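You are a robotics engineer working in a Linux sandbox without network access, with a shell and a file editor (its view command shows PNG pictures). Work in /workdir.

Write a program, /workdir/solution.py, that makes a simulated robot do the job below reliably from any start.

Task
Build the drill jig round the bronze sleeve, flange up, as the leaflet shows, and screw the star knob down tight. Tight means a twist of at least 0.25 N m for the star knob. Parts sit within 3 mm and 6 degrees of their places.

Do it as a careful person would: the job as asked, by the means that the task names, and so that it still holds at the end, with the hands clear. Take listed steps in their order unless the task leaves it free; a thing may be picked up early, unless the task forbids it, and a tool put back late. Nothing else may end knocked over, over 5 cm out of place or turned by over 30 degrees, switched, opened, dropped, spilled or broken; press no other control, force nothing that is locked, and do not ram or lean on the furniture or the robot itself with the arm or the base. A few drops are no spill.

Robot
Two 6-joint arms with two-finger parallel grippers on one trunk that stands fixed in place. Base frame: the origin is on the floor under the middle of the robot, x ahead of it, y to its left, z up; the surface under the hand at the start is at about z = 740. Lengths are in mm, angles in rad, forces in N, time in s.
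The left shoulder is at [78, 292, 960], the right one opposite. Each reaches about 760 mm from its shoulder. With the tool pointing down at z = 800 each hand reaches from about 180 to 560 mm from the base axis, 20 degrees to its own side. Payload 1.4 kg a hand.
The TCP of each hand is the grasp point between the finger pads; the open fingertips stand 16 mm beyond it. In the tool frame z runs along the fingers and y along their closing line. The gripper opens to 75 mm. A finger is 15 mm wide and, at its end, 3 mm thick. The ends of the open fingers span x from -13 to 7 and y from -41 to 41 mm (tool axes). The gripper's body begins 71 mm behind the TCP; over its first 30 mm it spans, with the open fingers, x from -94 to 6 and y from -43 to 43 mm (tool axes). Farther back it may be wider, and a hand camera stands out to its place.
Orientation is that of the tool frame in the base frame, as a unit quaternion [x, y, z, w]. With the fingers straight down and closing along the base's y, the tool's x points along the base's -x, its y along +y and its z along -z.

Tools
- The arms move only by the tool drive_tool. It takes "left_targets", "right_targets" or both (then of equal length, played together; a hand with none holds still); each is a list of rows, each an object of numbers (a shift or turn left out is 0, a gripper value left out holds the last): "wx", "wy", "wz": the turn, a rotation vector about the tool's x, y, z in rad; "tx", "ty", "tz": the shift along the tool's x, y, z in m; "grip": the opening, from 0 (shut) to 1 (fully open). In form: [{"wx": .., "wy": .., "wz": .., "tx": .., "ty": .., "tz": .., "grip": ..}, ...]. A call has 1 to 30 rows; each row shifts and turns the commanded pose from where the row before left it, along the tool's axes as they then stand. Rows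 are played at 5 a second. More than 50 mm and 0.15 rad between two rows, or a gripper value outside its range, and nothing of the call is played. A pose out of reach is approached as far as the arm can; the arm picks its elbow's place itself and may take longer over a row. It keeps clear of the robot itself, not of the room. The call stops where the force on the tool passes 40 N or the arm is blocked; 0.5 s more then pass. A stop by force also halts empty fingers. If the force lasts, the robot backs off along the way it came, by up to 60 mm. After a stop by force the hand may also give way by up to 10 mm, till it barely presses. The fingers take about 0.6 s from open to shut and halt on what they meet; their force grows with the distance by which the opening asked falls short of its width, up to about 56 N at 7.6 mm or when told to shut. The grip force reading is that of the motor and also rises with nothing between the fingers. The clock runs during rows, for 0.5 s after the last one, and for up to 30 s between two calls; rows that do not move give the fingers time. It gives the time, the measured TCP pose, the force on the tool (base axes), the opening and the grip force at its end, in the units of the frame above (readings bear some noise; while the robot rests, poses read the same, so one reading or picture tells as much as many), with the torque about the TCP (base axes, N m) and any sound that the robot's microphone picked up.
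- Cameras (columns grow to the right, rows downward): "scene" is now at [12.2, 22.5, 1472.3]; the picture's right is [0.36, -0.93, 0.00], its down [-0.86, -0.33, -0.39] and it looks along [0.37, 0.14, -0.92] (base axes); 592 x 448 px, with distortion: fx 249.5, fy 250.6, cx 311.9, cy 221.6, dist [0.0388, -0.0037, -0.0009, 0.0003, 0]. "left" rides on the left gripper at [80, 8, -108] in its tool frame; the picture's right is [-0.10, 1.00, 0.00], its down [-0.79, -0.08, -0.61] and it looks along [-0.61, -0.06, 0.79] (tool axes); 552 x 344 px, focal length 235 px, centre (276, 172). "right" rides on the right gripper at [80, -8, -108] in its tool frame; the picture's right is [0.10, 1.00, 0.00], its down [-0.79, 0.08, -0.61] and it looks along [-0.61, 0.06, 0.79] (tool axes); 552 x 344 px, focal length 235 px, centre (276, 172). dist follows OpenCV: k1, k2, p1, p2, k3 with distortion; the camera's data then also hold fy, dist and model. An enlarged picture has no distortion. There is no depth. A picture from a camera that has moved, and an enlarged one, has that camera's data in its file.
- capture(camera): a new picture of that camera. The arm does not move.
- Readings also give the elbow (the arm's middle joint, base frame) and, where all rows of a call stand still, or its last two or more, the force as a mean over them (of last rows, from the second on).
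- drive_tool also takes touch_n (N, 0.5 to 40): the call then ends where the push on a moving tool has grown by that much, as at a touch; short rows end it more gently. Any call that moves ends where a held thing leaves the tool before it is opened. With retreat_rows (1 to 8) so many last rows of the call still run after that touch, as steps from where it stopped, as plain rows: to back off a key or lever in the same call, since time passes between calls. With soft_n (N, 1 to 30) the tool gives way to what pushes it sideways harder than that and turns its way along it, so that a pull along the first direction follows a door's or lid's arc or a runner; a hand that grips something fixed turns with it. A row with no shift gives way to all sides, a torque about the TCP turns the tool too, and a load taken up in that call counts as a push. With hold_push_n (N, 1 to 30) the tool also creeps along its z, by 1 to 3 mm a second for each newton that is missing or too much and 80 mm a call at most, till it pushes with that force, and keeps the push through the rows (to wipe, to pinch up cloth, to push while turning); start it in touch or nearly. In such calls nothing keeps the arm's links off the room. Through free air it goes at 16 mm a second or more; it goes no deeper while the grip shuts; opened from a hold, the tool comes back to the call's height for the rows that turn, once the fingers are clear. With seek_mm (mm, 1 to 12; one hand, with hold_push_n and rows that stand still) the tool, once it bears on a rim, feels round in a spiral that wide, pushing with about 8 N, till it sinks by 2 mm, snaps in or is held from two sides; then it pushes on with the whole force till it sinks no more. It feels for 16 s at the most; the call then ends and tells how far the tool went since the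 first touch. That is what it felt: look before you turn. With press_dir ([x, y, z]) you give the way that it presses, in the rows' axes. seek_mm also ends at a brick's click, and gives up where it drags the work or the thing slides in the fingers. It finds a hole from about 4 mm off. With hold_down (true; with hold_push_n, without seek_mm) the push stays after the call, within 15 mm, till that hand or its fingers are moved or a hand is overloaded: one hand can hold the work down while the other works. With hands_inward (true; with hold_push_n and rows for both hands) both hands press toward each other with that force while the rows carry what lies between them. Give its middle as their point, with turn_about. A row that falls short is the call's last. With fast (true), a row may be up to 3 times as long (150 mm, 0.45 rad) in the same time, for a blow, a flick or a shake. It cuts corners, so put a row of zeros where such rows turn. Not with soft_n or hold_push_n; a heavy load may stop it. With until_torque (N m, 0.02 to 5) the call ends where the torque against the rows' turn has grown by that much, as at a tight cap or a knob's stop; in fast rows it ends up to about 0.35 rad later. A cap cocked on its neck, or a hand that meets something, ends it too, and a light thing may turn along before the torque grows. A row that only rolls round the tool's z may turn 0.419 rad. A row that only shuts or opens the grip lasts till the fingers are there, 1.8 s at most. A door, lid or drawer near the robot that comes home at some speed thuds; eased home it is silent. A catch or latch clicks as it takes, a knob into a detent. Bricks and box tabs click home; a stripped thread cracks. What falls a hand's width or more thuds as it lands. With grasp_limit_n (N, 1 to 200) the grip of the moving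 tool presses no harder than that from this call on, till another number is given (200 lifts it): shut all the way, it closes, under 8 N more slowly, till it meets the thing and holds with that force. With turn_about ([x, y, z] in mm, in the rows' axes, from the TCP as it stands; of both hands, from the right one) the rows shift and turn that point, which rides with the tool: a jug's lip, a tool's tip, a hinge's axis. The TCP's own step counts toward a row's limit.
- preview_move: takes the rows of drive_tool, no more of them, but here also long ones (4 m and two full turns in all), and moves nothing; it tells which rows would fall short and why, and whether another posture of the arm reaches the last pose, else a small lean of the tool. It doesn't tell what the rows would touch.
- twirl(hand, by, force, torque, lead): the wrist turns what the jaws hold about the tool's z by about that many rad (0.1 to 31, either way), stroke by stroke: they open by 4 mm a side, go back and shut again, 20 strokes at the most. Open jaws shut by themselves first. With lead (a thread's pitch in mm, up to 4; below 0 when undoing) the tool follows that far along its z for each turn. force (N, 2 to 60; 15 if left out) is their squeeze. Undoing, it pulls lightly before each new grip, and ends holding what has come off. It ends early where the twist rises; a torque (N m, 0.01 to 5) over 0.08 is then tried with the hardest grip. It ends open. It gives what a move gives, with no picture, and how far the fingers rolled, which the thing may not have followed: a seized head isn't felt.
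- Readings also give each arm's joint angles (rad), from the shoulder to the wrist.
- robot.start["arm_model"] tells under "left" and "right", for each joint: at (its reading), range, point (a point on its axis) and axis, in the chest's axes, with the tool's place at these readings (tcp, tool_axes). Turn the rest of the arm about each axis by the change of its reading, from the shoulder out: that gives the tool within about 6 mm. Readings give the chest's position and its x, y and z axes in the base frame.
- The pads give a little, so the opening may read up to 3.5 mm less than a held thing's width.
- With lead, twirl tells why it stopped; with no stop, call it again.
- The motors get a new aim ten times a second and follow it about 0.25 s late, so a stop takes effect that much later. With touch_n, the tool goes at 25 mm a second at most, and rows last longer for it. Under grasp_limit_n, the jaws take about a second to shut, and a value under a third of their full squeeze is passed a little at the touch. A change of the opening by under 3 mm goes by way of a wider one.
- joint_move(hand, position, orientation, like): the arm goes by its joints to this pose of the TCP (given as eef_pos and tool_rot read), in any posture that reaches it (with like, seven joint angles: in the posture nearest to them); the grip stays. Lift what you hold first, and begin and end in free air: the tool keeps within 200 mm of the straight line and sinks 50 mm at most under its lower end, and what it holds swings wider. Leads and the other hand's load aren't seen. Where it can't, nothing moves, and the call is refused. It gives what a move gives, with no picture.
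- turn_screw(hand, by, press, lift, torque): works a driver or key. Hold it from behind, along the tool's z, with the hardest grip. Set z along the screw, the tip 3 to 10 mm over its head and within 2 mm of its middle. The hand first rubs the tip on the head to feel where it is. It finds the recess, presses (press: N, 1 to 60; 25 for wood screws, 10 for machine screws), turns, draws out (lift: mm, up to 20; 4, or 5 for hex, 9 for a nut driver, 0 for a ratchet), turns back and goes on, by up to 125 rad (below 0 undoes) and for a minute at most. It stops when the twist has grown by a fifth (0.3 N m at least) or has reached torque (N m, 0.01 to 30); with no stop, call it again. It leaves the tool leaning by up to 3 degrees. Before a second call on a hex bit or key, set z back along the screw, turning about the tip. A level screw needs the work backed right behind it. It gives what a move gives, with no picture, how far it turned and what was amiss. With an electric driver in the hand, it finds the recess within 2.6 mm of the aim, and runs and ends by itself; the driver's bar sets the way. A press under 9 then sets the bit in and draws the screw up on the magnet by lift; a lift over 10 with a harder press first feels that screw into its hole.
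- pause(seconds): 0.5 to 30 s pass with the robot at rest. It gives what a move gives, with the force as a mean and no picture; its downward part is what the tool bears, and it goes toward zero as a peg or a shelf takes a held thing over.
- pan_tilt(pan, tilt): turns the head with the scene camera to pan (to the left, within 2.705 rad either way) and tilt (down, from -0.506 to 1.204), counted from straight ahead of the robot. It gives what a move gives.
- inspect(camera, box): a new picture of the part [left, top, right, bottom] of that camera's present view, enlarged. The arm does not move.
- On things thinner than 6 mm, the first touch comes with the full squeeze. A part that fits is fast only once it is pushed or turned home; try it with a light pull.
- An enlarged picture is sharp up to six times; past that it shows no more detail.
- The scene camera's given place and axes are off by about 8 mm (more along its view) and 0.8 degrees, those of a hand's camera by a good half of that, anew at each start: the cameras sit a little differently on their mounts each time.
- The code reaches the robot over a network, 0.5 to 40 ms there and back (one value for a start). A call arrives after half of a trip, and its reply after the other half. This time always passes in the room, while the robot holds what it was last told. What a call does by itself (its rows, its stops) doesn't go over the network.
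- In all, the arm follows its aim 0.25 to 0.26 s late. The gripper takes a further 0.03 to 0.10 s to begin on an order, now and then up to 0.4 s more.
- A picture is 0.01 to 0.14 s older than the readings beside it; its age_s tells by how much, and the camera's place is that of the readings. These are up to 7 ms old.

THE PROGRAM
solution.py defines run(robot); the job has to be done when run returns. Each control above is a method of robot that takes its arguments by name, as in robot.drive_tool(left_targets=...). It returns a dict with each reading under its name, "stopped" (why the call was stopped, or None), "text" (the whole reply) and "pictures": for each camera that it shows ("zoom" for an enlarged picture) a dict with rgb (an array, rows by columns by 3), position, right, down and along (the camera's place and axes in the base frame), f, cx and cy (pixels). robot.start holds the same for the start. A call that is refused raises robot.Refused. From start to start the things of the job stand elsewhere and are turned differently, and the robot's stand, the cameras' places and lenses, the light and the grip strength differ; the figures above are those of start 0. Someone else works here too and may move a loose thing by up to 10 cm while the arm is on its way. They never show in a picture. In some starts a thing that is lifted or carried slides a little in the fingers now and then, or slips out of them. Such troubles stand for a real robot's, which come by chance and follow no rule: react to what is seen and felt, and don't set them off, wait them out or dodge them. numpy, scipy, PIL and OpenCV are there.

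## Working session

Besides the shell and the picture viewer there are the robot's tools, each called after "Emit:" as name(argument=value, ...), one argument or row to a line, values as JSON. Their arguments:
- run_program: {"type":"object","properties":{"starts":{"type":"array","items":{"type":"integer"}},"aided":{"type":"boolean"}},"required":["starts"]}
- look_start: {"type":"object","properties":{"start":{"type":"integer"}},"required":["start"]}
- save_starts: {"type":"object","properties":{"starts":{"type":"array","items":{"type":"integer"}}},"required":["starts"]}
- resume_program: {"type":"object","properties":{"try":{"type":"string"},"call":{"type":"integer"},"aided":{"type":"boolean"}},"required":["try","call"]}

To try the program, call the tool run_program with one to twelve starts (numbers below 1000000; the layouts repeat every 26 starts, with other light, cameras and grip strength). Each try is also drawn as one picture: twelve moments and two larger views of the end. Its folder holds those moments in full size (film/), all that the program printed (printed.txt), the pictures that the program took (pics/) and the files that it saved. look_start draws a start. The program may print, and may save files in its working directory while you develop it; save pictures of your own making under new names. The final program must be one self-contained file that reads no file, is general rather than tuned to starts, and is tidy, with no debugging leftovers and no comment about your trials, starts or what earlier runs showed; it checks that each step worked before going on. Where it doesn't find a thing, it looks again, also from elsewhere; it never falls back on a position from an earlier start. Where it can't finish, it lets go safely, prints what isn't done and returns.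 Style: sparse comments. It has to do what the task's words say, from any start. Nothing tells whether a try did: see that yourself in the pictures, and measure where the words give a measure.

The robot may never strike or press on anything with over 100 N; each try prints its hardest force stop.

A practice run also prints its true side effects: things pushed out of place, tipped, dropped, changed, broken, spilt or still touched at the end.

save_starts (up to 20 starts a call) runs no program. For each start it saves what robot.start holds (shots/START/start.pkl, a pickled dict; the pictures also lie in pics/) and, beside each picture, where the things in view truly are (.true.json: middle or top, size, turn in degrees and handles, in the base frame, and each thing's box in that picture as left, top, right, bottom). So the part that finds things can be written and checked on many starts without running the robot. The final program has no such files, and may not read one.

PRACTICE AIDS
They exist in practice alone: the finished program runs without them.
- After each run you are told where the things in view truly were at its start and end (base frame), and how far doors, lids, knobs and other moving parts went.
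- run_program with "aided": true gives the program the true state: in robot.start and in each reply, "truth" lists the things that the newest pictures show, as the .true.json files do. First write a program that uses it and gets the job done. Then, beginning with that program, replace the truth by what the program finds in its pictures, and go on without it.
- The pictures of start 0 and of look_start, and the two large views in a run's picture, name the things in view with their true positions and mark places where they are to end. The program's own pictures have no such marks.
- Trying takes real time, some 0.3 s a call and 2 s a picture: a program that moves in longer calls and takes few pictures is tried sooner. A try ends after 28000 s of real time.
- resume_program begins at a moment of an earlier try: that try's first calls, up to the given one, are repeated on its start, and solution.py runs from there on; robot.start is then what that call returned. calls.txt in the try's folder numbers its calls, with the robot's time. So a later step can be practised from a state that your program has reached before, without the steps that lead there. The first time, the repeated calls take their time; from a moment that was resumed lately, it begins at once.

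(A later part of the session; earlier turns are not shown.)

```bash
cd /workdir/dev && wc -l $(cat files.txt) hook.py && cat build.sh && cat see.py
```

```text
   112 kin.py
   291 vis.py
   134 parts.py
   205 arm.py
   221 see.py
   213 world.py
   240 plan.py
   609 job.py
    42 dbg.py
    24 hook.py
  2091 total
#!/bin/bash
cd /workdir/dev; cat "$@" > ../solution.py; python3 -m pyflakes ../solution.py 2>/dev/null; python3 -c "import ast;ast.parse(open('../solution.py').read())"


# Log brightness and log colour ratios (red, blue to green), all relative to the wooden table.
TINTS = {"wood": (0, 0, 0), "shade": (-0.6, 0, 0.03), "green": (-0.3, -0.34, 0.18), "black": (-0.9, -0.19, 0.35),
         "bronze": (-0.4, 0.21, -0.23), "gold": (-0.45, 0.04, -0.55), "blue": (-0.33, -0.6, 0.85),
         "steel": (-0.15, -0.18, 0.3), "red": (-0.55, 0.85, 0.19), "white": (0.18, -0.14, 0.2)}
# Per kind: its tints, the thinnest and the least of them that counts (mm, square mm), the tilts it can lie at.
Look = namedtuple("Look", "tints thinnest least tilts")
LOOKS = {"base": Look(["green"], 9, 2500, ()), "holder": Look(["white", "steel"], 25, 4000, ()),
         "plate": Look(["blue"], 5, 2000, ()), "sleeve": Look(["bronze", "gold"], 9, 900, (1.33, np.pi)),
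         "knob": Look(["red"], 5, 300, (0.94, 1.57, np.pi)), "ring": Look(["black"], 4, 250, (1.57,)),
         "pillar": Look(["steel", "white"], 3, 300, (1.57, 1.36)), "collar": Look(["steel", "white", "black"], 2, 120, (1.57,)),
         "bush": Look(["gold"], 2, 40, (1.57, np.pi))}
REVERSIBLE = ("ring", "pillar", "collar")
SWIVELS = {"knob": (0, -0.26, 0.26, 0.52), "plate": (0, -0.12, 0.12), "base": (0, -0.12, 0.12)}
SCENE_DOUBT, ASTRAY = 14.0, 100.0
MIDDLE = np.array([[[280, -300]], [[600, -300]], [[600, 400]], [[280, 400]]], np.float32)


def yaw_of(T):
    return np.arctan2(-T[0, 1], T[1, 1])


def upright(T, z=TABLE):
    return pose(rz(yaw_of(T)), [T[0, 3], T[1, 3], z])


class Thing:
    """Something on the table; `doubt` is how many mm its place may be off."""

    def __init__(self, kind, T, shape=None):
        self.kind, self.shape, self.T, self.doubt = kind, shape or SHAPES[kind], T, SCENE_DOUBT
        self.width, self.tips, self.period = GRIPS.get(kind, (0, 0, np.pi))

    def points(self):
        return apply(self.T, self.shape.skin)

    def middle(self):
        return apply(self.T, UP * self.shape.height / 2)

    def standing(self):
        return self.T[2, 2] > 0.95

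    def lying(self):
        return abs(self.T[2, 2]) < 0.95

    def level(self):
        """Its pose with the y axis level, and without the small tilt that a fit leaves."""
        axis = self.T[:3, 2]
        if self.lying():
            return pose(rz(np.arctan2(axis[1], axis[0])) @ ry(np.arccos(axis[2])), self.T[:3, 3])
        return upright(self.T, self.T[2, 3]) @ pose(ry(np.pi * (axis[2] < 0)))

    def turns(self):
        """The turns of its level frame that leave it the same to the fingers."""
        if not self.lying():
            return [pose(rz(a)) for a in np.arange(0, 6.28, self.period or np.pi / 12)]
        ends = [np.eye(4)] + [pose(ry(np.pi), self.shape.height * UP)] * (self.kind in REVERSIBLE)
        return [end @ pose(rz(a)) for end in ends for a in (0, np.pi)]

    def gape(self, spare):
        return min(self.width + spare + 5 * (self.kind == "knob" and self.lying()), 75)


def resting(shape, xy, yaw, tilt=0.0, level=TABLE, spin=0.0):
    """The shape lying on the level with its middle over xy."""
    R = rz(yaw) @ ry(tilt) @ rz(spin)
    return pose(R, np.r_[xy - R[:2, 2] * shape.height / 2, level - (shape.skin @ R[2]).min() * bool(tilt)])


def settled(shape, T, tilt):
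    """Where a part that is let go of at T comes to rest at that tilt."""
    low = apply(T, shape.skin)[:, 2].min()
    if not tilt:
        return upright(T, min(T[2, 3], low))
    return resting(shape, apply(T, UP * shape.height / 2)[:2], np.arctan2(T[1, 2], T[0, 2]), tilt, low, np.pi / 6)


def fallen_fit(pic, kind, xy, levels, radius, covers):
    """The best fit of a part that lies or stands on its head near xy."""
    shape, fits = SHAPES[kind], [Fit(np.eye(4), 0.0, 0, None)]
    for tilt in LOOKS[kind].tilts:
        yaws = np.arange(0, 1.0 if kind == "knob" else 0.1, 0.26) if tilt == np.pi else np.arange(0, 6.2, np.pi / 12)
        yaws = yaws[:12] if kind in REVERSIBLE and tilt == 1.57 else yaws
        poses = [resting(shape, xy, a, tilt, z, np.pi / 6) for z in levels for a in yaws]
        give = 0.015 if tilt == np.pi else 0.06
        fits.append(search(pic, shape, poses, radius, [radius, radius, 6, give, give, 0.2], covers, slack=0.004))
    return max(fits, key=lambda f: f.support)


class Plan:
    """Pictures taken from one place, merged into a view straight down and sorted by tint."""

    def __init__(self, pics, table, low=(130, -700), high=(900, 780), scale=0.8):
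        eye, self.scale = pics[0].place[:3, 3], scale
        cols, rows = (np.subtract(high, low)[::-1] / scale).astype(int)
        self.pic = Picture({"rgb": np.zeros((rows, cols, 3), np.uint8), "f": (eye[2] - TABLE) / scale,
                            "cx": (high[1] - eye[1]) / scale, "cy": (high[0] - eye[0]) / scale,
                            "right": [0, -1, 0], "down": [-1, 0, 0], "along": -UP, "position": eye})
        self.ground = self.pic.on_level(np.dstack(np.meshgrid(np.arange(cols), np.arange(rows))) + 0.5, TABLE)
        for pic in pics:
            uv = pic.project(self.ground)
            inside = pic.inside(uv, 2)
            self.pic.rgb[inside] = cv2.remap(pic.rgb, (uv - 0.5).astype(np.float32), None, cv2.INTER_LINEAR)[inside]
        c = self.pic.channels(0.8)
        top = c[self.free(MIDDLE if table is None else table, [])][::5]
        if len(top) > 100:
            yellowish = np.percentile(top[:, 2], 25)
            c = c - np.median(top[np.abs(top[:, 2] - yellowish) <= 0.1], 0)
        self.tint = np.argmin([np.square(c - np.float32(t)) @ np.float32([0.04, 1, 1]) for t in TINTS.values()], 0)

    def mask(self, *tints):
        return np.isin(self.tint, [list(TINTS).index(t) for t in tints])

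    def blobs(self, mask, thinnest, least):
        """Table points of each large patch of the mask, the largest first."""
        disc = cv2.getStructuringElement(cv2.MORPH_ELLIPSE, (int(thinnest / self.scale) | 1,) * 2)
        mask = cv2.morphologyEx(mask.astype(np.uint8), cv2.MORPH_CLOSE, np.ones((3, 3), np.uint8))
        _, index, stats, _ = cv2.connectedComponentsWithStats(cv2.morphologyEx(mask, cv2.MORPH_OPEN, disc))
        order = [k for k in np.argsort(-stats[:, 4]) if k and stats[k, 4] * self.scale ** 2 > least]
        return [self.ground[index == k] for k in order[:8]]

    def table(self):
        """The table's outline."""
        patches = self.blobs(self.mask("wood", "shade"), 9, 30000)
        if not patches:
            raise Setback("the table is not seen")
        return cv2.convexHull(np.vstack(patches)[::7, :2].astype(np.float32))

    def free(self, table, things):
        """Where the picture shows the table top, well clear of the things."""
        mask = np.zeros(self.tint.shape, np.uint8)
        cv2.fillConvexPoly(mask, self.pic.project(np.c_[table[:, 0], np.full(len(table), TABLE)]).astype(np.int32), 1)
        mask = (cv2.erode(mask, np.ones((7, 7), np.uint8)) > 0) & self.pic.rgb.any(2)
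        for thing in things:
            mask &= ~self.silhouette(thing, 20.0)
        return mask

    def silhouette(self, thing, margin):
        mask, uv, back = np.zeros(self.tint.shape, bool), self.pic.project(thing.points()), inv(thing.T)
        (u0, v0), (u1, v1) = np.clip([uv.min(0) - 12 - 2 * margin, uv.max(0) + 12 + 2 * margin], 0, 4000).astype(int)
        ground = self.ground[v0:v1, u0:u1]
        hidden = thing.shape.hides(apply(back, self.pic.place[:3, 3]), apply(back, ground.reshape(-1, 3)), margin)
        mask[v0:v1, u0:u1] = hidden.reshape(ground.shape[:2])
        return mask

    def jig_mask(self, jig, tints):
        """Where the picture shows the jig's stud, or one of its parts that has one of these tints."""
        pieces = [Thing("stud", jig.T, STUD)] + [Thing(step.kind, jig.T @ pose(p=[step.x, 0, step.seat])) for step in jig.shape.steps]
        return np.any([self.silhouette(t, 3.5) for t in pieces if t.kind == "stud" or set(tints) & set(LOOKS[t.kind].tints)], 0)

    def leaflet(self, table):
        """The stand with the leaflet, from the foot of the one large patch that is no wood."""
        shape = SHAPES["leaflet"]
        for patch in self.blobs(self.free(table, []) & ~self.mask("wood", "shade"), 60, 30000):
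            if np.ptp(patch[:, 1]) > 350 and patch[:, 0].min() > 450:
                foot = patch[patch[:, 0] < patch[:, 0].min() + 90].mean(0) - [45, 0, 0]
                poses = [pose(rz(a), foot) for a in np.arange(-0.4, 0.41, 0.04)]
                return [Thing("leaflet", search(self.pic, shape, poses, 110, [30, 30, 0.01, 1e-4, 1e-4, 0.1], reach=14).T)]
        return []

    def things(self, table, known, wanted, hints, hands):
        """The wanted things (a list of kinds) that the picture shows beside the known ones; hints were seen before."""
        free, found = self.free(table, hands + [t for t in known if t.kind == "leaflet"]), []
        masks = [(t, self.silhouette(t, 2.5)) for t in known]
        for kind, look in LOOKS.items():
            if kind not in wanted:
                continue
            earlier = [t for t in hints if t.kind == kind]
            shape = earlier[0].shape if earlier else SHAPES[kind]
            hiding = [(t.shape, t.T, 1.0) for t in known + found + hands]
            fits = [(0.1, search(self.pic, shape, [t.T], 30, [30, 30, 6, 0.01, 0.01, 0.1], hiding))
                    for t in earlier if t.doubt < ASTRAY and not (kind == "pillar" and t.standing())]
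            for holder in [t for t in known + found if t.kind == "holder" and kind == "pillar"]:
                fits += [(0.1, search(self.pic, shape, [holder.T @ pose(p=[x, 0, 6])], 4, [3, 3, 2, 0.015, 0.015, 1e-4], hiding, 4, 1))
                         for x in HOLDER_X]
            if sum(f.support > 0.6 for _, f in fits) < wanted.count(kind):
                mask = free & self.mask(*look.tints)
                for thing, taken in masks:
                    mask &= ~(self.jig_mask(thing, look.tints) if thing.kind == "base" else taken)
                fits += [(0.0, self.fit_patch(kind, shape, patch, hiding, earlier)) for patch in self.blobs(mask, look.thinnest, look.least)
                         if len(patch) * self.scale ** 2 < 30 * look.least]
            rated = [(self.rate(thing, fit, hiding), bonus, thing) for bonus, fit in fits for thing in [Thing(kind, fit.T, shape)]]
            for score, bonus, thing in sorted(rated, key=lambda r: -r[0] - r[1]):
                apart = all(np.linalg.norm(thing.middle() - t.middle()) > 15 for t in known + found)
                if score > 0.5 - 0.1 * thing.lying() and apart and [t.kind for t in found].count(kind) < wanted.count(kind):
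                    masks.append((thing, self.silhouette(thing, 2.5)))
                    found.append(thing)
        return found

    def rate(self, thing, fit, hiding):
        """Slide the thing along the line of sight on to the table; how well edges and tints bear it out."""
        eye, low = self.pic.place[:3, 3], thing.points()[:, 2].min() - 6 * (thing.kind == "pillar" and thing.standing())
        thing.T = shifted(thing.T, (thing.T[:3, 3] - eye) * (TABLE - low) / (low - eye[2]))
        tinted = ~self.mask("wood", "shade") if thing.kind == "base" else self.mask(*LOOKS[thing.kind].tints)
        own, band = self.silhouette(thing, -1.0), self.silhouette(thing, 7.0) & ~self.silhouette(thing, 2.0)
        shares = []
        for part in (own, band):
            points = self.pic.on_level(np.argwhere(part)[:, ::-1] + 0.5, thing.middle()[2] + 5)
            shown = ~np.any([shape.hides(apply(inv(T), eye), apply(inv(T), points), 1.0) for shape, T, _ in hiding], 0)
            shares.append((tinted[part] & shown).sum() / (shown.sum() + 0.15 * len(points) + 1))
        contrast = shares[0] - shares[1] * (not thing.standing())
        LOG.append((thing.kind, round(fit.support, 2), fit.seen, fit.T[:3, 3].round(), round(fit.T[2, 2], 1), contrast))  #D
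        return (fit.support - 0.1 * (not thing.standing())) * min(1, contrast / 0.4) * (fit.seen > 15)

    def fit_patch(self, kind, shape, patch, hiding, earlier):
        centre, (a, b), angle = cv2.minAreaRect(patch[:, :2].astype(np.float32))
        yaw = np.radians(angle + 90 * (a < b))
        height = 15 if kind == "base" else 10 if kind == "pillar" else 0.6 * shape.height
        xy = self.pic.on_level(self.pic.project(np.r_[centre, TABLE]), TABLE + height)[:2]
        yaws = {"knob": np.arange(0, 1, 0.26), "plate": yaw + np.array([0, -0.1, 0.1]), "holder": yaw + np.array([0, -0.1, 0.1]),
                "base": yaw + np.array([0, -0.15, 0.15, -0.3, 0.3])}.get(kind, [0.0])
        if kind == "base" and earlier:
            yaws = yaw_of(earlier[0].T) + np.arange(-1.5, 1.51, 0.125)
        radius = 45 if kind in ("base", "holder", "pillar") else 16
        spread = [radius, radius, 6, 0.01, 0.01, 0.2 if len(yaws) > 1 else 1e-4]
        best = search(self.pic, shape, [resting(shape, xy, a) for a in yaws], radius, spread, hiding)
        if best.support < 0.72 or kind == "pillar":
            fallen = fallen_fit(self.pic, kind, xy, [TABLE], radius, hiding)
            best = fallen if fallen.support > best.support + (-0.04 if kind == "pillar" else 0.04) else best
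        return best
```

```bash
cd /workdir/dev && cat kin.py vis.py parts.py
```

```text
from collections import namedtuple
from functools import lru_cache

import cv2
import numpy as np
from scipy.optimize import least_squares
from scipy.spatial import ConvexHull, cKDTree
from scipy.spatial.transform import Rotation as Rot

UP = np.array([0.0, 0.0, 1.0])
SIDE = {"left": 1.0, "right": -1.0}
UPPER, FORE, FORE_BEND = 264.0, 252.24, 0.2402
WRIST, HAND, HAND_OFF = 73.9, 166.4, 44.0
Q_LOW = np.array([-2.5, -1.53, 0.30, -1.535, -1.5, -2.059])
Q_HIGH = np.array([2.5, 2.05, 3.05, 1.535, 1.5, 2.059])


def rot(v):
    return Rot.from_rotvec(v).as_matrix()


def rotvec(R):
    return Rot.from_matrix(R).as_rotvec()


def rx(a):
    c, s = np.cos(a), np.sin(a)
    return np.array([[1, 0, 0], [0, c, -s], [0, s, c]])


def ry(a):
    c, s = np.cos(a), np.sin(a)
    return np.array([[c, 0, s], [0, 1, 0], [-s, 0, c]])


def rz(a):
    c, s = np.cos(a), np.sin(a)
    return np.array([[c, -s, 0], [s, c, 0], [0, 0, 1]])


def pose(R=None, p=(0, 0, 0)):
    T = np.eye(4)
    if R is not None:
        T[:3, :3] = R
    T[:3, 3] = p
    return T


def inv(T):
    return pose(T[:3, :3].T, -T[:3, :3].T @ T[:3, 3])


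def apply(T, P):
    return np.asarray(P, float) @ T[:3, :3].T + T[:3, 3]


def unit(v):
    return v / np.linalg.norm(v)


def wrap(a, period=2 * np.pi):
    return (a + period / 2) % period - period / 2


def tool_axes(yaw, lean=0.0):
    """Fingers down, camera behind them as seen along yaw, tips leaning forward."""
    return rz(yaw) @ ry(np.pi - lean)


def chain(hand, q):
    """Points and axes of the six joints, and the tool's pose."""
    R = rz(q[0])
    y = R[:, 1]
    p0 = np.array([60.0, 300.0 * SIDE[hand], 960.0])
    p1 = p0 + 20 * R[:, 0]
    p2 = p1 + UPPER * (R @ ry(q[1]))[:, 2]
    p3 = p2 + FORE * (R @ ry(q[1] + q[2] - FORE_BEND))[:, 2]
    R = R @ ry(q[1] + q[2] + q[3])
    p4 = p3 + WRIST * R[:, 2]
    x = R[:, 0]
    R = R @ rx(q[4]) @ rz(q[5])
    T = pose(R, p4 + HAND * R[:, 2] + HAND_OFF * R[:, 0])
    return np.array([p0, p1, p2, p3, p4, p4]), np.array([UP, y, y, y, x, R[:, 2]]), T


def fk(hand, q):
    return chain(hand, q)[2]


def jacobian(hand, q):
    P, A, T = chain(hand, q)
    return np.vstack([np.cross(A, T[:3, 3] - P).T, A.T])


def ik(hand, T, stretch=False):
    R = T[:3, :3]
    w = T[:3, 3] - HAND * R[:, 2] - HAND_OFF * R[:, 0] - [60.0, 300.0 * SIDE[hand], 960.0]
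    yaw = np.arctan2(w[1], w[0])
    L = rz(-yaw) @ R
    pitch = np.arctan2(L[0, 2], L[2, 2]) % (2 * np.pi)
    side = -np.arcsin(np.clip(L[1, 2], -1, 1))
    roll = np.arctan2(L[1, 0], L[1, 1])
    r = np.hypot(w[0], w[1]) - 20 - WRIST * np.sin(pitch)
    z = w[2] - WRIST * np.cos(pitch)
    c = (r * r + z * z - UPPER ** 2 - FORE ** 2) / (2 * UPPER * FORE)
    if abs(c) > 1 and not stretch:
        return None
    c = np.clip(c, -1, 0.998 if stretch else 1)
    bend = np.arccos(c)
    q1 = np.arctan2(r, z) - np.arctan2(FORE * np.sin(bend), UPPER + FORE * c)
    q2 = bend + FORE_BEND
    return np.array([yaw, q1, q2, pitch - q1 - q2, side, roll])


class Picture:
    """One picture; `place` is its camera's pose in whatever frame the things are given in."""

    def __init__(self, data, place=None):
        self.rgb = np.asarray(data["rgb"])
        self.f, self.centre = data["f"], np.array([data["cx"], data["cy"]])
        axes = np.array([data["right"], data["down"], data["along"]]).T
        self.place = pose(Rot.from_matrix(axes).as_matrix(), data["position"]) if place is None else place
        self.size = np.array(self.rgb.shape[1::-1])
        self._smooth = {}

    def project(self, P):
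        c = (np.asarray(P, float) - self.place[:3, 3]) @ self.place[:3, :3]
        return self.centre + self.f * c[..., :2] / np.maximum(c[..., 2:], 1.0)

    def ray(self, uv):
        d = (np.asarray(uv, float) - self.centre) / self.f
        return np.concatenate([d, np.ones_like(d[..., :1])], -1) @ self.place[:3, :3].T

    def on_level(self, uv, z):
        d = self.ray(uv)
        return self.place[:3, 3] + d * ((z - self.place[2, 3]) / np.minimum(d[..., 2:], -1e-3))

    def inside(self, uv, border=0.0):
        return np.all((uv >= border + 0.5) & (uv <= self.size - border - 0.5), -1)

    def channels(self, blur):
        """Log brightness and two log colour ratios."""
        if blur not in self._smooth:
            v = np.log(cv2.GaussianBlur(self.rgb.astype(np.float32), (0, 0), blur) + 12.0)
            self._smooth[blur] = np.dstack([v.mean(2), v[..., 0] - v[..., 1], v[..., 2] - v[..., 1]])
        return self._smooth[blur]

    def sample(self, image, uv):
        flat = (uv.reshape(-1, 2) - 0.5).astype(np.float32)
        n = len(flat)
        flat = np.vstack([flat, np.zeros((-n % 1024, 2), np.float32)]).reshape(-1, 1024, 2)
        out = cv2.remap(image, flat, None, cv2.INTER_LINEAR, borderMode=cv2.BORDER_REPLICATE)
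        return out.reshape(-1, *image.shape[2:])[:n].reshape(*uv.shape[:-1], *image.shape[2:])


def span_in_planes(eye, d, normals, offsets):
    """Where the rays eye + t d lie inside a convex body."""
    rate = d @ normals.T
    rate = np.where(np.abs(rate) < 1e-9, 1e-9, rate)
    t = (offsets - normals @ eye) / rate
    return np.where(rate < 0, t, -np.inf).max(1), np.where(rate > 0, t, np.inf).min(1)


def span_in_tube(eye, d, xy, r):
    o = eye[:2] - xy
    a = (d[:, :2] ** 2).sum(1) + 1e-12
    b = d[:, :2] @ o
    disc = b * b - a * (o @ o - r * r)
    root = np.sqrt(np.maximum(disc, 0))
    return np.where(disc > 0, (-b - root) / a, np.inf), np.where(disc > 0, (-b + root) / a, -np.inf)


LEVELS = np.array([[0, 0, 1.0], [0, 0, -1.0]])


class Shape:
    """Edges and solid bodies of a thing, in its own frame."""

    def __init__(self, height=0.0):
        self.height = height
        self.circles, self.lines, self.tubes, self.bodies = [], [], [], []
        self.skin, self.steps = np.zeros((0, 3)), []

    def circle(self, r, z, weight=1.0, xy=(0, 0)):
        self.circles.append((np.array([*xy, z], float), r, weight))
        return self

    def outline(self, corners, z, weight=1.0):
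        P = np.c_[corners, np.full(len(corners), z)]
        self.lines += [(a, b, weight) for a, b in zip(P, np.roll(P, -1, 0))]
        return self

    def tube(self, r, z0, z1, weight=1.0, bore=0.0, xy=(0, 0)):
        xy = np.array(xy, float)
        self.tubes.append((xy, r, z0, z1, weight))
        self.bodies.append((LEVELS, np.array([z1, -z0]), (xy, r), [(xy, bore)] if bore else []))
        a = np.linspace(0, 2 * np.pi, max(10, int(r)), endpoint=False)
        return self.clothe(xy + r * np.c_[np.cos(a), np.sin(a)], z0, z1)

    def slab(self, corners, z0, z1, holes=()):
        side = np.roll(corners, -1, 0) - corners
        n = np.c_[side[:, 1], -side[:, 0], np.zeros(len(side))] / np.hypot(*side.T)[:, None]
        offsets = np.r_[(n[:, :2] * corners).sum(1), z1, -z0]
        self.bodies.append((np.vstack([n, LEVELS]), offsets, None, [(np.array(xy, float), r) for xy, r in holes]))
        rim = np.vstack([np.linspace(a, a + d, int(np.hypot(*d) / 8) + 1, endpoint=False) for a, d in zip(corners, side)])
        return self.clothe(rim, z0, z1).clothe(np.vstack([rim[::2] * 0.66, rim[::3] * 0.33]), z1, z1)

    def clothe(self, rim, z0, z1):
        levels = np.linspace(z0, z1, int(np.ceil((z1 - z0) / 12)) + 1)
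        self.skin = np.vstack([self.skin] + [np.c_[rim, np.full(len(rim), z)] for z in levels])
        return self

    def hull(self, points):
        planes = np.unique(ConvexHull(points).equations.round(4), axis=0)
        self.bodies.append((planes[:, :3], -planes[:, 3], None, []))
        self.skin = np.vstack([self.skin, points])
        return self

    def add(self, other, shift):
        d = np.array(shift, float)
        self.circles += [(c + d, r, w) for c, r, w in other.circles]
        self.lines += [(a + d, b + d, w) for a, b, w in other.lines]
        self.tubes += [(xy + d[:2], r, z0 + d[2], z1 + d[2], w) for xy, r, z0, z1, w in other.tubes]
        self.bodies += [(n, o + n @ d, round_ and (round_[0] + d[:2], round_[1]), [(xy + d[:2], r) for xy, r in holes])
                        for n, o, round_, holes in other.bodies]
        self.skin = np.vstack([self.skin, other.skin + d])
        return self

    def distance(self, P):
        """A lower bound on how far the nearest of the points is from the solid."""
        best = np.inf
        for normals, offsets, round_, _ in self.bodies:
            d = (normals @ P.T - offsets[:, None]).max(0)
            if round_:
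                d = np.maximum(d, np.hypot(*(P[:, :2] - round_[0]).T) - round_[1])
            best = min(best, d.min(initial=np.inf))
        return best

    def edges(self, eye, step):
        """Points, tangents and weights along all edges, and along the tubes' outlines as seen from eye."""
        lines, out = list(self.lines), []
        for xy, r, z0, z1, weight in self.tubes:
            o = eye[:2] - xy
            if weight and np.hypot(*o) > r:
                for turn in (1, -1):
                    a = np.arctan2(o[1], o[0]) + turn * np.arccos(r / np.hypot(*o))
                    p = xy + r * np.array([np.cos(a), np.sin(a)])
                    lines.append((np.r_[p, z0], np.r_[p, z1], weight))
        for a, b, weight in lines:
            n = max(1, int(np.linalg.norm(b - a) / step))
            s = (np.arange(n)[:, None] + 0.5) / n
            out.append(np.c_[a + s * (b - a), np.tile(unit(b - a), (n, 1)), np.full(n, weight)])
        for c, r, weight in self.circles:
            a = np.linspace(0, 2 * np.pi, max(12, int(2 * np.pi * r / step)), endpoint=False)
            e = np.c_[np.cos(a), np.sin(a), 0 * a]
            out.append(np.c_[c + r * e, np.cross(UP, e), np.full(len(a), weight)])
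        out = np.vstack(out)
        return out[:, :3], out[:, 3:6], out[:, 6]

    def hides(self, eye, P, grow=-0.15):
        d = P - eye
        hidden = np.zeros(len(P), bool)
        for normals, offsets, round_, holes in self.bodies:
            t0, t1 = span_in_planes(eye, d, normals, offsets + grow)
            if round_:
                a, b = span_in_tube(eye, d, round_[0], round_[1] + grow)
                t0, t1 = np.maximum(t0, a), np.minimum(t1, b)
            t1 = np.minimum(t1, 1.0)
            hit = np.maximum(t0, 0.0) < t1
            for xy, r in holes:
                a, b = span_in_tube(eye, d, xy, r - grow)
                hit &= ~((a <= t0) & (b >= t1))
            hidden |= hit
        return hidden


def visible_edges(pic, shape, T, covers, spacing):
    """Edge points of the shape at T that no body of it or of covers (shape, pose, margin) hides."""
    eye = apply(inv(T), pic.place[:3, 3])
    mm_per_px = np.linalg.norm(eye - [0, 0, shape.height / 2]) / pic.f
    P, tangent, weight = shape.edges(eye, max(spacing * mm_per_px, 0.5))
    keep = ~shape.hides(eye, P)
    for other, U, margin in covers:
        back = inv(U)
        keep &= ~other.hides(apply(back, pic.place[:3, 3]), apply(back @ T, P), margin)
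    return P[keep], tangent[keep], weight[keep]


def image_normals(pic, T, P, tangent):
    uv = pic.project(apply(T, P))
    t = pic.project(apply(T, P + 0.1 * tangent)) - uv
    t /= np.linalg.norm(t, axis=1, keepdims=True) + 1e-12
    return uv, np.c_[-t[:, 1], t[:, 0]]


def edge_peaks(pic, uv, normal, reach, blur):
    """Offsets and strengths of the strongest colour steps across each model edge point."""
    pitch = max(0.5, blur / 2)
    s = np.arange(-reach - 2 * pitch, reach + 2.5 * pitch, pitch)
    along = np.c_[normal[:, 1], -normal[:, 0]]
    at = uv[:, None] + s[:, None] * normal[:, None]
    profile = sum(pic.sample(pic.channels(blur), at + k * blur * along[:, None]) for k in (-1.5, 0, 1.5)) / 3
    g = np.linalg.norm(profile[:, 2:] - profile[:, :-2], axis=2) * (np.hypot(blur, 0.8) / (2 * pitch))
    a, b, c = g[:, :-2], g[:, 1:-1], g[:, 2:]
    peak = np.where((b > a) & (b >= c), b, 0)
    offset = s[2:-2] + pitch * 0.5 * (a - c) / np.minimum(a - 2 * b + c, -1e-9)
    best = np.argsort(-peak, 1)[:, :4]
    peak = np.take_along_axis(peak, best, 1)
    return np.where(peak > 0, np.take_along_axis(offset, best, 1), 0), peak ** 2 / (peak ** 2 + EDGE_STEP ** 2)


EDGE_STEP = 0.035


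def nudge(T, x, pivot):
    """Shift T by x[:3] and turn it by x[3:] about its own point pivot, all along its own axes."""
    R = rot(x[3:])
    return T @ pose(R, x[:3] + pivot - R @ pivot)


class Fit:
    def __init__(self, T, support, seen, cov):
        self.T, self.support, self.seen, self.cov = T, support, seen, cov


def fit_shape(pic, shape, T, spread, covers=(), reach=8.0, prior=None, axes=np.eye(3)):
    """Pose of the shape that lays its edges on the picture's edges, searching reach pixels wide.

    spread: how far (mm, rad) it is expected from prior along and about axes."""
    prior = T if prior is None else prior
    pivot = np.array([0, 0, shape.height / 2])
    A = np.kron(np.eye(2), axes.T @ T[:3, :3]) / np.asarray(spread, float)[:, None]
    stiff = A.T @ A
    widths = [w for w in (reach, reach / 1.6, reach / 2.5, reach / 4, reach / 6) if w > 2.6] + [2.5, 2.0]
    for width in widths:
        blur = 2.5 if width > 12 else 1.5 if width > 5 else 0.8
        P, tangent, weight = visible_edges(pic, shape, T, covers, 4.0)
        uv, normal = image_normals(pic, T, P, tangent)
        ok = pic.inside(uv, 3)
        if ok.sum() < 3:
            return Fit(T, 0.0, 0, None)
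        P, uv, normal, weight = P[ok], uv[ok], normal[ok], weight[ok]
        J = np.stack([((pic.project(apply(nudge(T, e, pivot), P)) - uv) * normal).sum(1) / 1e-3
                      for e in 1e-3 * np.eye(6)], 1)
        offset, strength = edge_peaks(pic, uv, normal, width, blur)
        D = inv(prior) @ T
        off_prior = np.r_[apply(D, pivot) - pivot, rotvec(D[:3, :3])]
        x = np.zeros(6)
        for sigma in np.geomspace(width / 2, max(width / 5, 0.5), 5):
            miss = offset - (J @ x)[:, None]
            like = strength * np.exp(-0.5 * (miss / sigma) ** 2)
            share = like / (like.sum(1, keepdims=True) + 0.25) * weight[:, None] / (8 * sigma ** 2)
            H = J.T @ (J * share.sum(1)[:, None]) + stiff
            x = np.linalg.solve(H, J.T @ (share * offset).sum(1) - stiff @ off_prior)
        T = nudge(T, x, pivot)
    hit = (strength * np.exp(-0.5 * ((offset - (J @ x)[:, None]) / 0.9) ** 2)).max(1)
    return Fit(T, float(hit @ weight / weight.sum()), len(weight), np.linalg.inv(H))


def edge_score(pic, uv, normal, blur):
    """How strong the colour step across each point is, 0 to 1."""
    key = ("steps", blur)
    if key not in pic._smooth:
        c = pic.channels(blur)
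        gx, gy = (cv2.Sobel(c, -1, *k, ksize=3, scale=np.hypot(blur, 0.8) / 8) for k in ((1, 0), (0, 1)))
        pic._smooth[key] = np.dstack([(gx * gx).sum(2), 2 * (gx * gy).sum(2), (gy * gy).sum(2)])
    m = pic.sample(pic._smooth[key], uv)
    across = m[..., 0] * normal[:, 0] ** 2 + m[..., 1] * normal[:, 0] * normal[:, 1] + m[..., 2] * normal[:, 1] ** 2
    along = m[..., 0] + m[..., 2] - across
    return np.maximum(across - 2 * along, 0) / (across + EDGE_STEP ** 2) * pic.inside(uv)


def scan(pic, shape, poses, radius, covers=(), keep=3):
    """Slide the shape level from each pose, up to radius; the places where its edges match best."""
    hits = []
    for T in poses:
        P, tangent, weight = visible_edges(pic, shape, T, covers, 3.0)
        if len(P) < 8:
            continue
        pick = np.linspace(0, len(P) - 1, min(len(P), 120)).astype(int)
        P, weight = P[pick], weight[pick]
        normal = image_normals(pic, T, P, tangent[pick])[1]
        W = apply(T, P)
        mm_per_px = np.linalg.norm(W.mean(0) - pic.place[:3, 3]) / pic.f
        blur = 2.5 if np.ptp(pic.project(W), axis=0).max() > 90 else 1.5 if np.ptp(pic.project(W), axis=0).max() > 35 else 0.8
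        step = max(1.2 * blur * mm_per_px, radius / 45)
        g = np.arange(-int(radius / step), int(radius / step) + 1) * step
        shifts = np.stack([*np.meshgrid(g, g, indexing="ij"), np.zeros((len(g),) * 2)], -1)
        score = (edge_score(pic, pic.project(W + shifts[:, :, None]), normal, blur) @ weight / weight.sum()).astype(np.float32)
        tops = np.argwhere(score >= cv2.dilate(score, np.ones((5, 5), np.uint8)))
        for i, j in tops[np.argsort(-score[tuple(tops.T)])[:keep]]:
            hits.append((score[i, j], pose(T[:3, :3], T[:3, 3] + shifts[i, j])))
    return sorted(hits, key=lambda h: -h[0])[:keep]


def search(pic, shape, poses, radius, spread, covers=(), reach=8.0, keep=3, slack=0.0):
    """The best fit from the first pose and from the best places within radius of all.

    slack: what each mm costs that its lowest point ends above or below that of the first pose."""
    starts = poses[:1] + [T for _, T in scan(pic, shape, poses, radius, covers, keep)]
    level = apply(poses[0], shape.skin)[:, 2].min()
    return max((fit_shape(pic, shape, T, spread, covers, reach) for T in starts),
               key=lambda f: f.support - slack * abs(apply(f.T, shape.skin)[:, 2].min() - level))


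def clipped(length, width, cut):
    a, b = length / 2, width / 2
    half = [(a, cut - b), (a, b - cut), (a - cut, b), (cut - a, b)]
    return np.array(half + [(-x, -y) for x, y in half], float)


def drum(r, z0, z1, bevel, bore, mouth, shape=None):
    """A bored cylinder with bevelled rims."""
    s = (shape or Shape(z1)).tube(r, z0 + bevel, z1 - bevel, bore=bore)
    s.circle(r, z0 + bevel).circle(r, z1 - bevel).circle(r - bevel, z1, 0.5).circle(r - bevel, z0, 0.5)
    return s.circle(bore + mouth, z1, 0.7).circle(bore, z1 - mouth).circle(bore + mouth, z0, 0.7).circle(bore, z0 + mouth)


def base_shape():
    s, rim = Shape(120), clipped(160, 90, 12)
    s.slab(rim, 0, 19.4, [((x, 0), 6.7) for x in (-PILLAR_X, PILLAR_X)]).outline(rim, 19.4).outline(rim, 0.8, 0.5)
    for x in (-PILLAR_X, PILLAR_X):
        s.circle(6.2, 19, 1, (x, 0)).circle(7.2, 20, 0.5, (x, 0))
    s.tube(9.6, 20, 87.5).circle(9.6, 20, 0.5).circle(9.6, 87.5).circle(6.5, 91, 0.5)
    return s.tube(5, 87.5, STUD_TOP - 1.2).circle(5, STUD_TOP - 1.2).circle(3.8, STUD_TOP)


def sleeve_shape():
    s = Shape(62).tube(16.8, 0.2, 49, bore=9.7).circle(16.8, 0.2).circle(11, 0, 0.7).circle(9.7, 1.3)
    return drum(29, 49, 62, 1, 9.7, 1.3, s)


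def pillar_shape():
    s = Shape(101).tube(10.5, 13.6, 86.4).circle(10.5, 13.6).circle(10.5, 86.4)
    s.tube(6, 1.5, 13.6).circle(6, 1.5).circle(4.5, 0).circle(6, 13, 0.5)
    return s.tube(6, 86.4, 99.5).circle(6, 99.5).circle(4.5, 101).circle(6, 87.5, 0.5)


def plate_shape():
    holes = [((0, 0), 5.4)] + [((k * x, 0), r) for k in (1, -1) for x, r in ((PILLAR_X, 6.3), (BUSH_X, 5.2))]
    s, rim = Shape(12), clipped(144, 50, 8)
    s.slab(rim, 0.6, 11.4, holes).outline(rim, 11.4).outline(rim, 0.6)
    for xy, r in holes:
        s.circle(r, 10.7, 1, xy).circle(r + 1.3, 12, 0.5, xy).circle(r, 1.3, 1, xy)
    return s


def bush_shape():
    s = Shape(24).tube(5.2, 0.2, 11).circle(5.2, 0.2).circle(2.5, 0, 0.5)
    return drum(8.5, 11, 24, 0.6, 2.5, 1.5, s)


def knob_shape():
    a = np.linspace(0, 2 * np.pi, 60, endpoint=False)
    star = (21 + 2 * np.cos(6 * a))[:, None] * np.c_[np.cos(a), np.sin(a)]
    s = Shape(26).outline(star, 25).outline(star, 13.1).tube(11.8, 0, 13.1, bore=5.3).circle(11.8, 0.5)
    s.circle(5.3, 25.5).circle(5.3, 0.5).tube(19, 13.1, 25, 0, bore=5.3)
    for lobe in star[::10]:
        s.tube(6, 13.1, 25, 0, xy=lobe * 16.8 / 23)
    return s


def holder_shape():
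    rim = clipped(212, 50, 3.7)
    s = Shape(20).slab(rim, 0, 18.5).outline(rim, 18.5).outline(rim, 1.5, 0.5)
    for x in HOLDER_X:
        s.circle(6.5, 20, 1, (x, 0))
    return s


def leaflet_shape():
    face = np.array([[0, -210, 0], [0, 210, 0], [142, 210, 261], [142, -210, 261]], float)
    s = Shape(120).hull(np.vstack([face + [0.5, 0, 0], box([200], (-210, 210), [0])]))
    s.lines = [(a, b, 1.0) for a, b in zip(face, np.roll(face, -1, 0))]
    s.skin = np.array([(k * 14.2, y, k * 26.1) for k in np.arange(0, 10.1, 0.5) for y in range(-210, 211, 14)])
    return s


def box(x, y, z):
    return np.array([(a, b, c) for a in x for b in y for c in z], float)


PILLAR_X, BUSH_X, STUD_TOP, HOLDER_X = 56.0, 22.2, 148.0, (-84, -28, 28, 84)
SHAPES = {"base": base_shape(), "ring": drum(21, 0, 12, 0.6, 10.2, 1.0), "sleeve": sleeve_shape(),
          "pillar": pillar_shape(), "plate": plate_shape(), "bush": bush_shape(),
          "collar": drum(12, 0, 26, 0.6, 5.3, 1.2), "knob": knob_shape(), "holder": holder_shape(),
          "leaflet": leaflet_shape()}
STUD = Shape().tube(9.6, 20, 90).tube(5, 90, STUD_TOP)
# Per kind: width between the fingers, height of the fingertips over its foot, turn after which it looks the same.
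GRIPS = {"base": (19, 68, 0), "ring": (42, 2.5, 0), "sleeve": (58, 47, 0), "pillar": (21, 62, 0),
         "plate": (50, 2.5, np.pi), "bush": (16, 13, 0), "collar": (24, 11, 0), "knob": (41, 11, np.pi / 3)}
WEIGHTS = {"base": 22.0, "ring": 1.0, "sleeve": 5.1, "pillar": 2.3, "plate": 2.2, "bush": 0.2, "collar": 0.7, "knob": 0.3}

# The leaflet's steps: kind, place on the base (x, height of its foot), heights where it has to find a hole or pin.
Step = namedtuple("Step", "kind x seat entries")
STEPS = [Step("ring", 0, 20, (STUD_TOP, 90)), Step("sleeve", 0, 32, (STUD_TOP, 90)),
         Step("pillar", PILLAR_X, 6, (20,)), Step("pillar", -PILLAR_X, 6, (20,)),
         Step("plate", 0, 94, (STUD_TOP, 107)), Step("bush", BUSH_X, 95, (106,)), Step("bush", -BUSH_X, 95, (106,)),
         Step("collar", 0, 106, (STUD_TOP,)), Step("knob", 0, 132, (STUD_TOP,))]


@lru_cache(maxsize=None)
def built(count):
    """The jig's shape after that many steps."""
    s = Shape(120).add(SHAPES["base"], (0, 0, 0))
    for step in STEPS[:count]:
        s.add(SHAPES[step.kind], (step.x, 0, step.seat)).steps.append(step)
    return s


def look_height(step):
    """The height of a part's foot at which it and the fingers are clear of the jig wherever exactly that stands."""
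    return max(step.entries[0] + 20, STUD_TOP + 15 - GRIPS[step.kind][1])


# A finger's outline as its camera sees it, for a shut gripper.
FINGER = np.array([[7.5, 21.3, -48], [7.1, 7.6, -14.6], [7.1, 2.6, 13], [6.4, 0, 13], [-3.7, 0, 13],
                   [-16.8, 0.1, -1.5], [-54.8, 2.8, -43]])


@lru_cache(maxsize=None)
def hand_shape(width, whole=True):
    """The fingers opened to that many mm, in the tool frame; if whole, with body, camera and wrist."""
    s = Shape()
    knuckle = box((-29, 7.1), (0, 7.6), [-14.6])
    for side in (1, -1):
        def placed(P):
            return (P + [0, width / 2, 0]) * [1, side, 1]
        s.hull(placed(np.vstack([box((-3.7, 7.1), (0, 2.8), [15 if whole else 13]), knuckle])))
        s.hull(placed(np.vstack([knuckle, box((-60, 7.5), (0, 21.3), [-48])])))
        s.hull(placed(np.vstack([box((-60, 7.5), (0, 21.3), [-48]), box((-92, 7.5), (0, 24), (-57, -70))])))
        s.lines += [(a, b, 1.0) for a, b in zip(placed(FINGER), placed(FINGER[1:]))]
    if not whole:
        return s
    s.hull(box((-94, 7), (-45, 45), (-68, -101))).hull(box((-78, -10), (-36, 36), (-101, -270)))
    s.hull(box((-17, 80), (-14, 14), (-134, -117)))
    return s.hull(box((-13, 13), (-22, 22), (-14, 17)) @ ry(-0.66).T + [88, 0, -122])
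```

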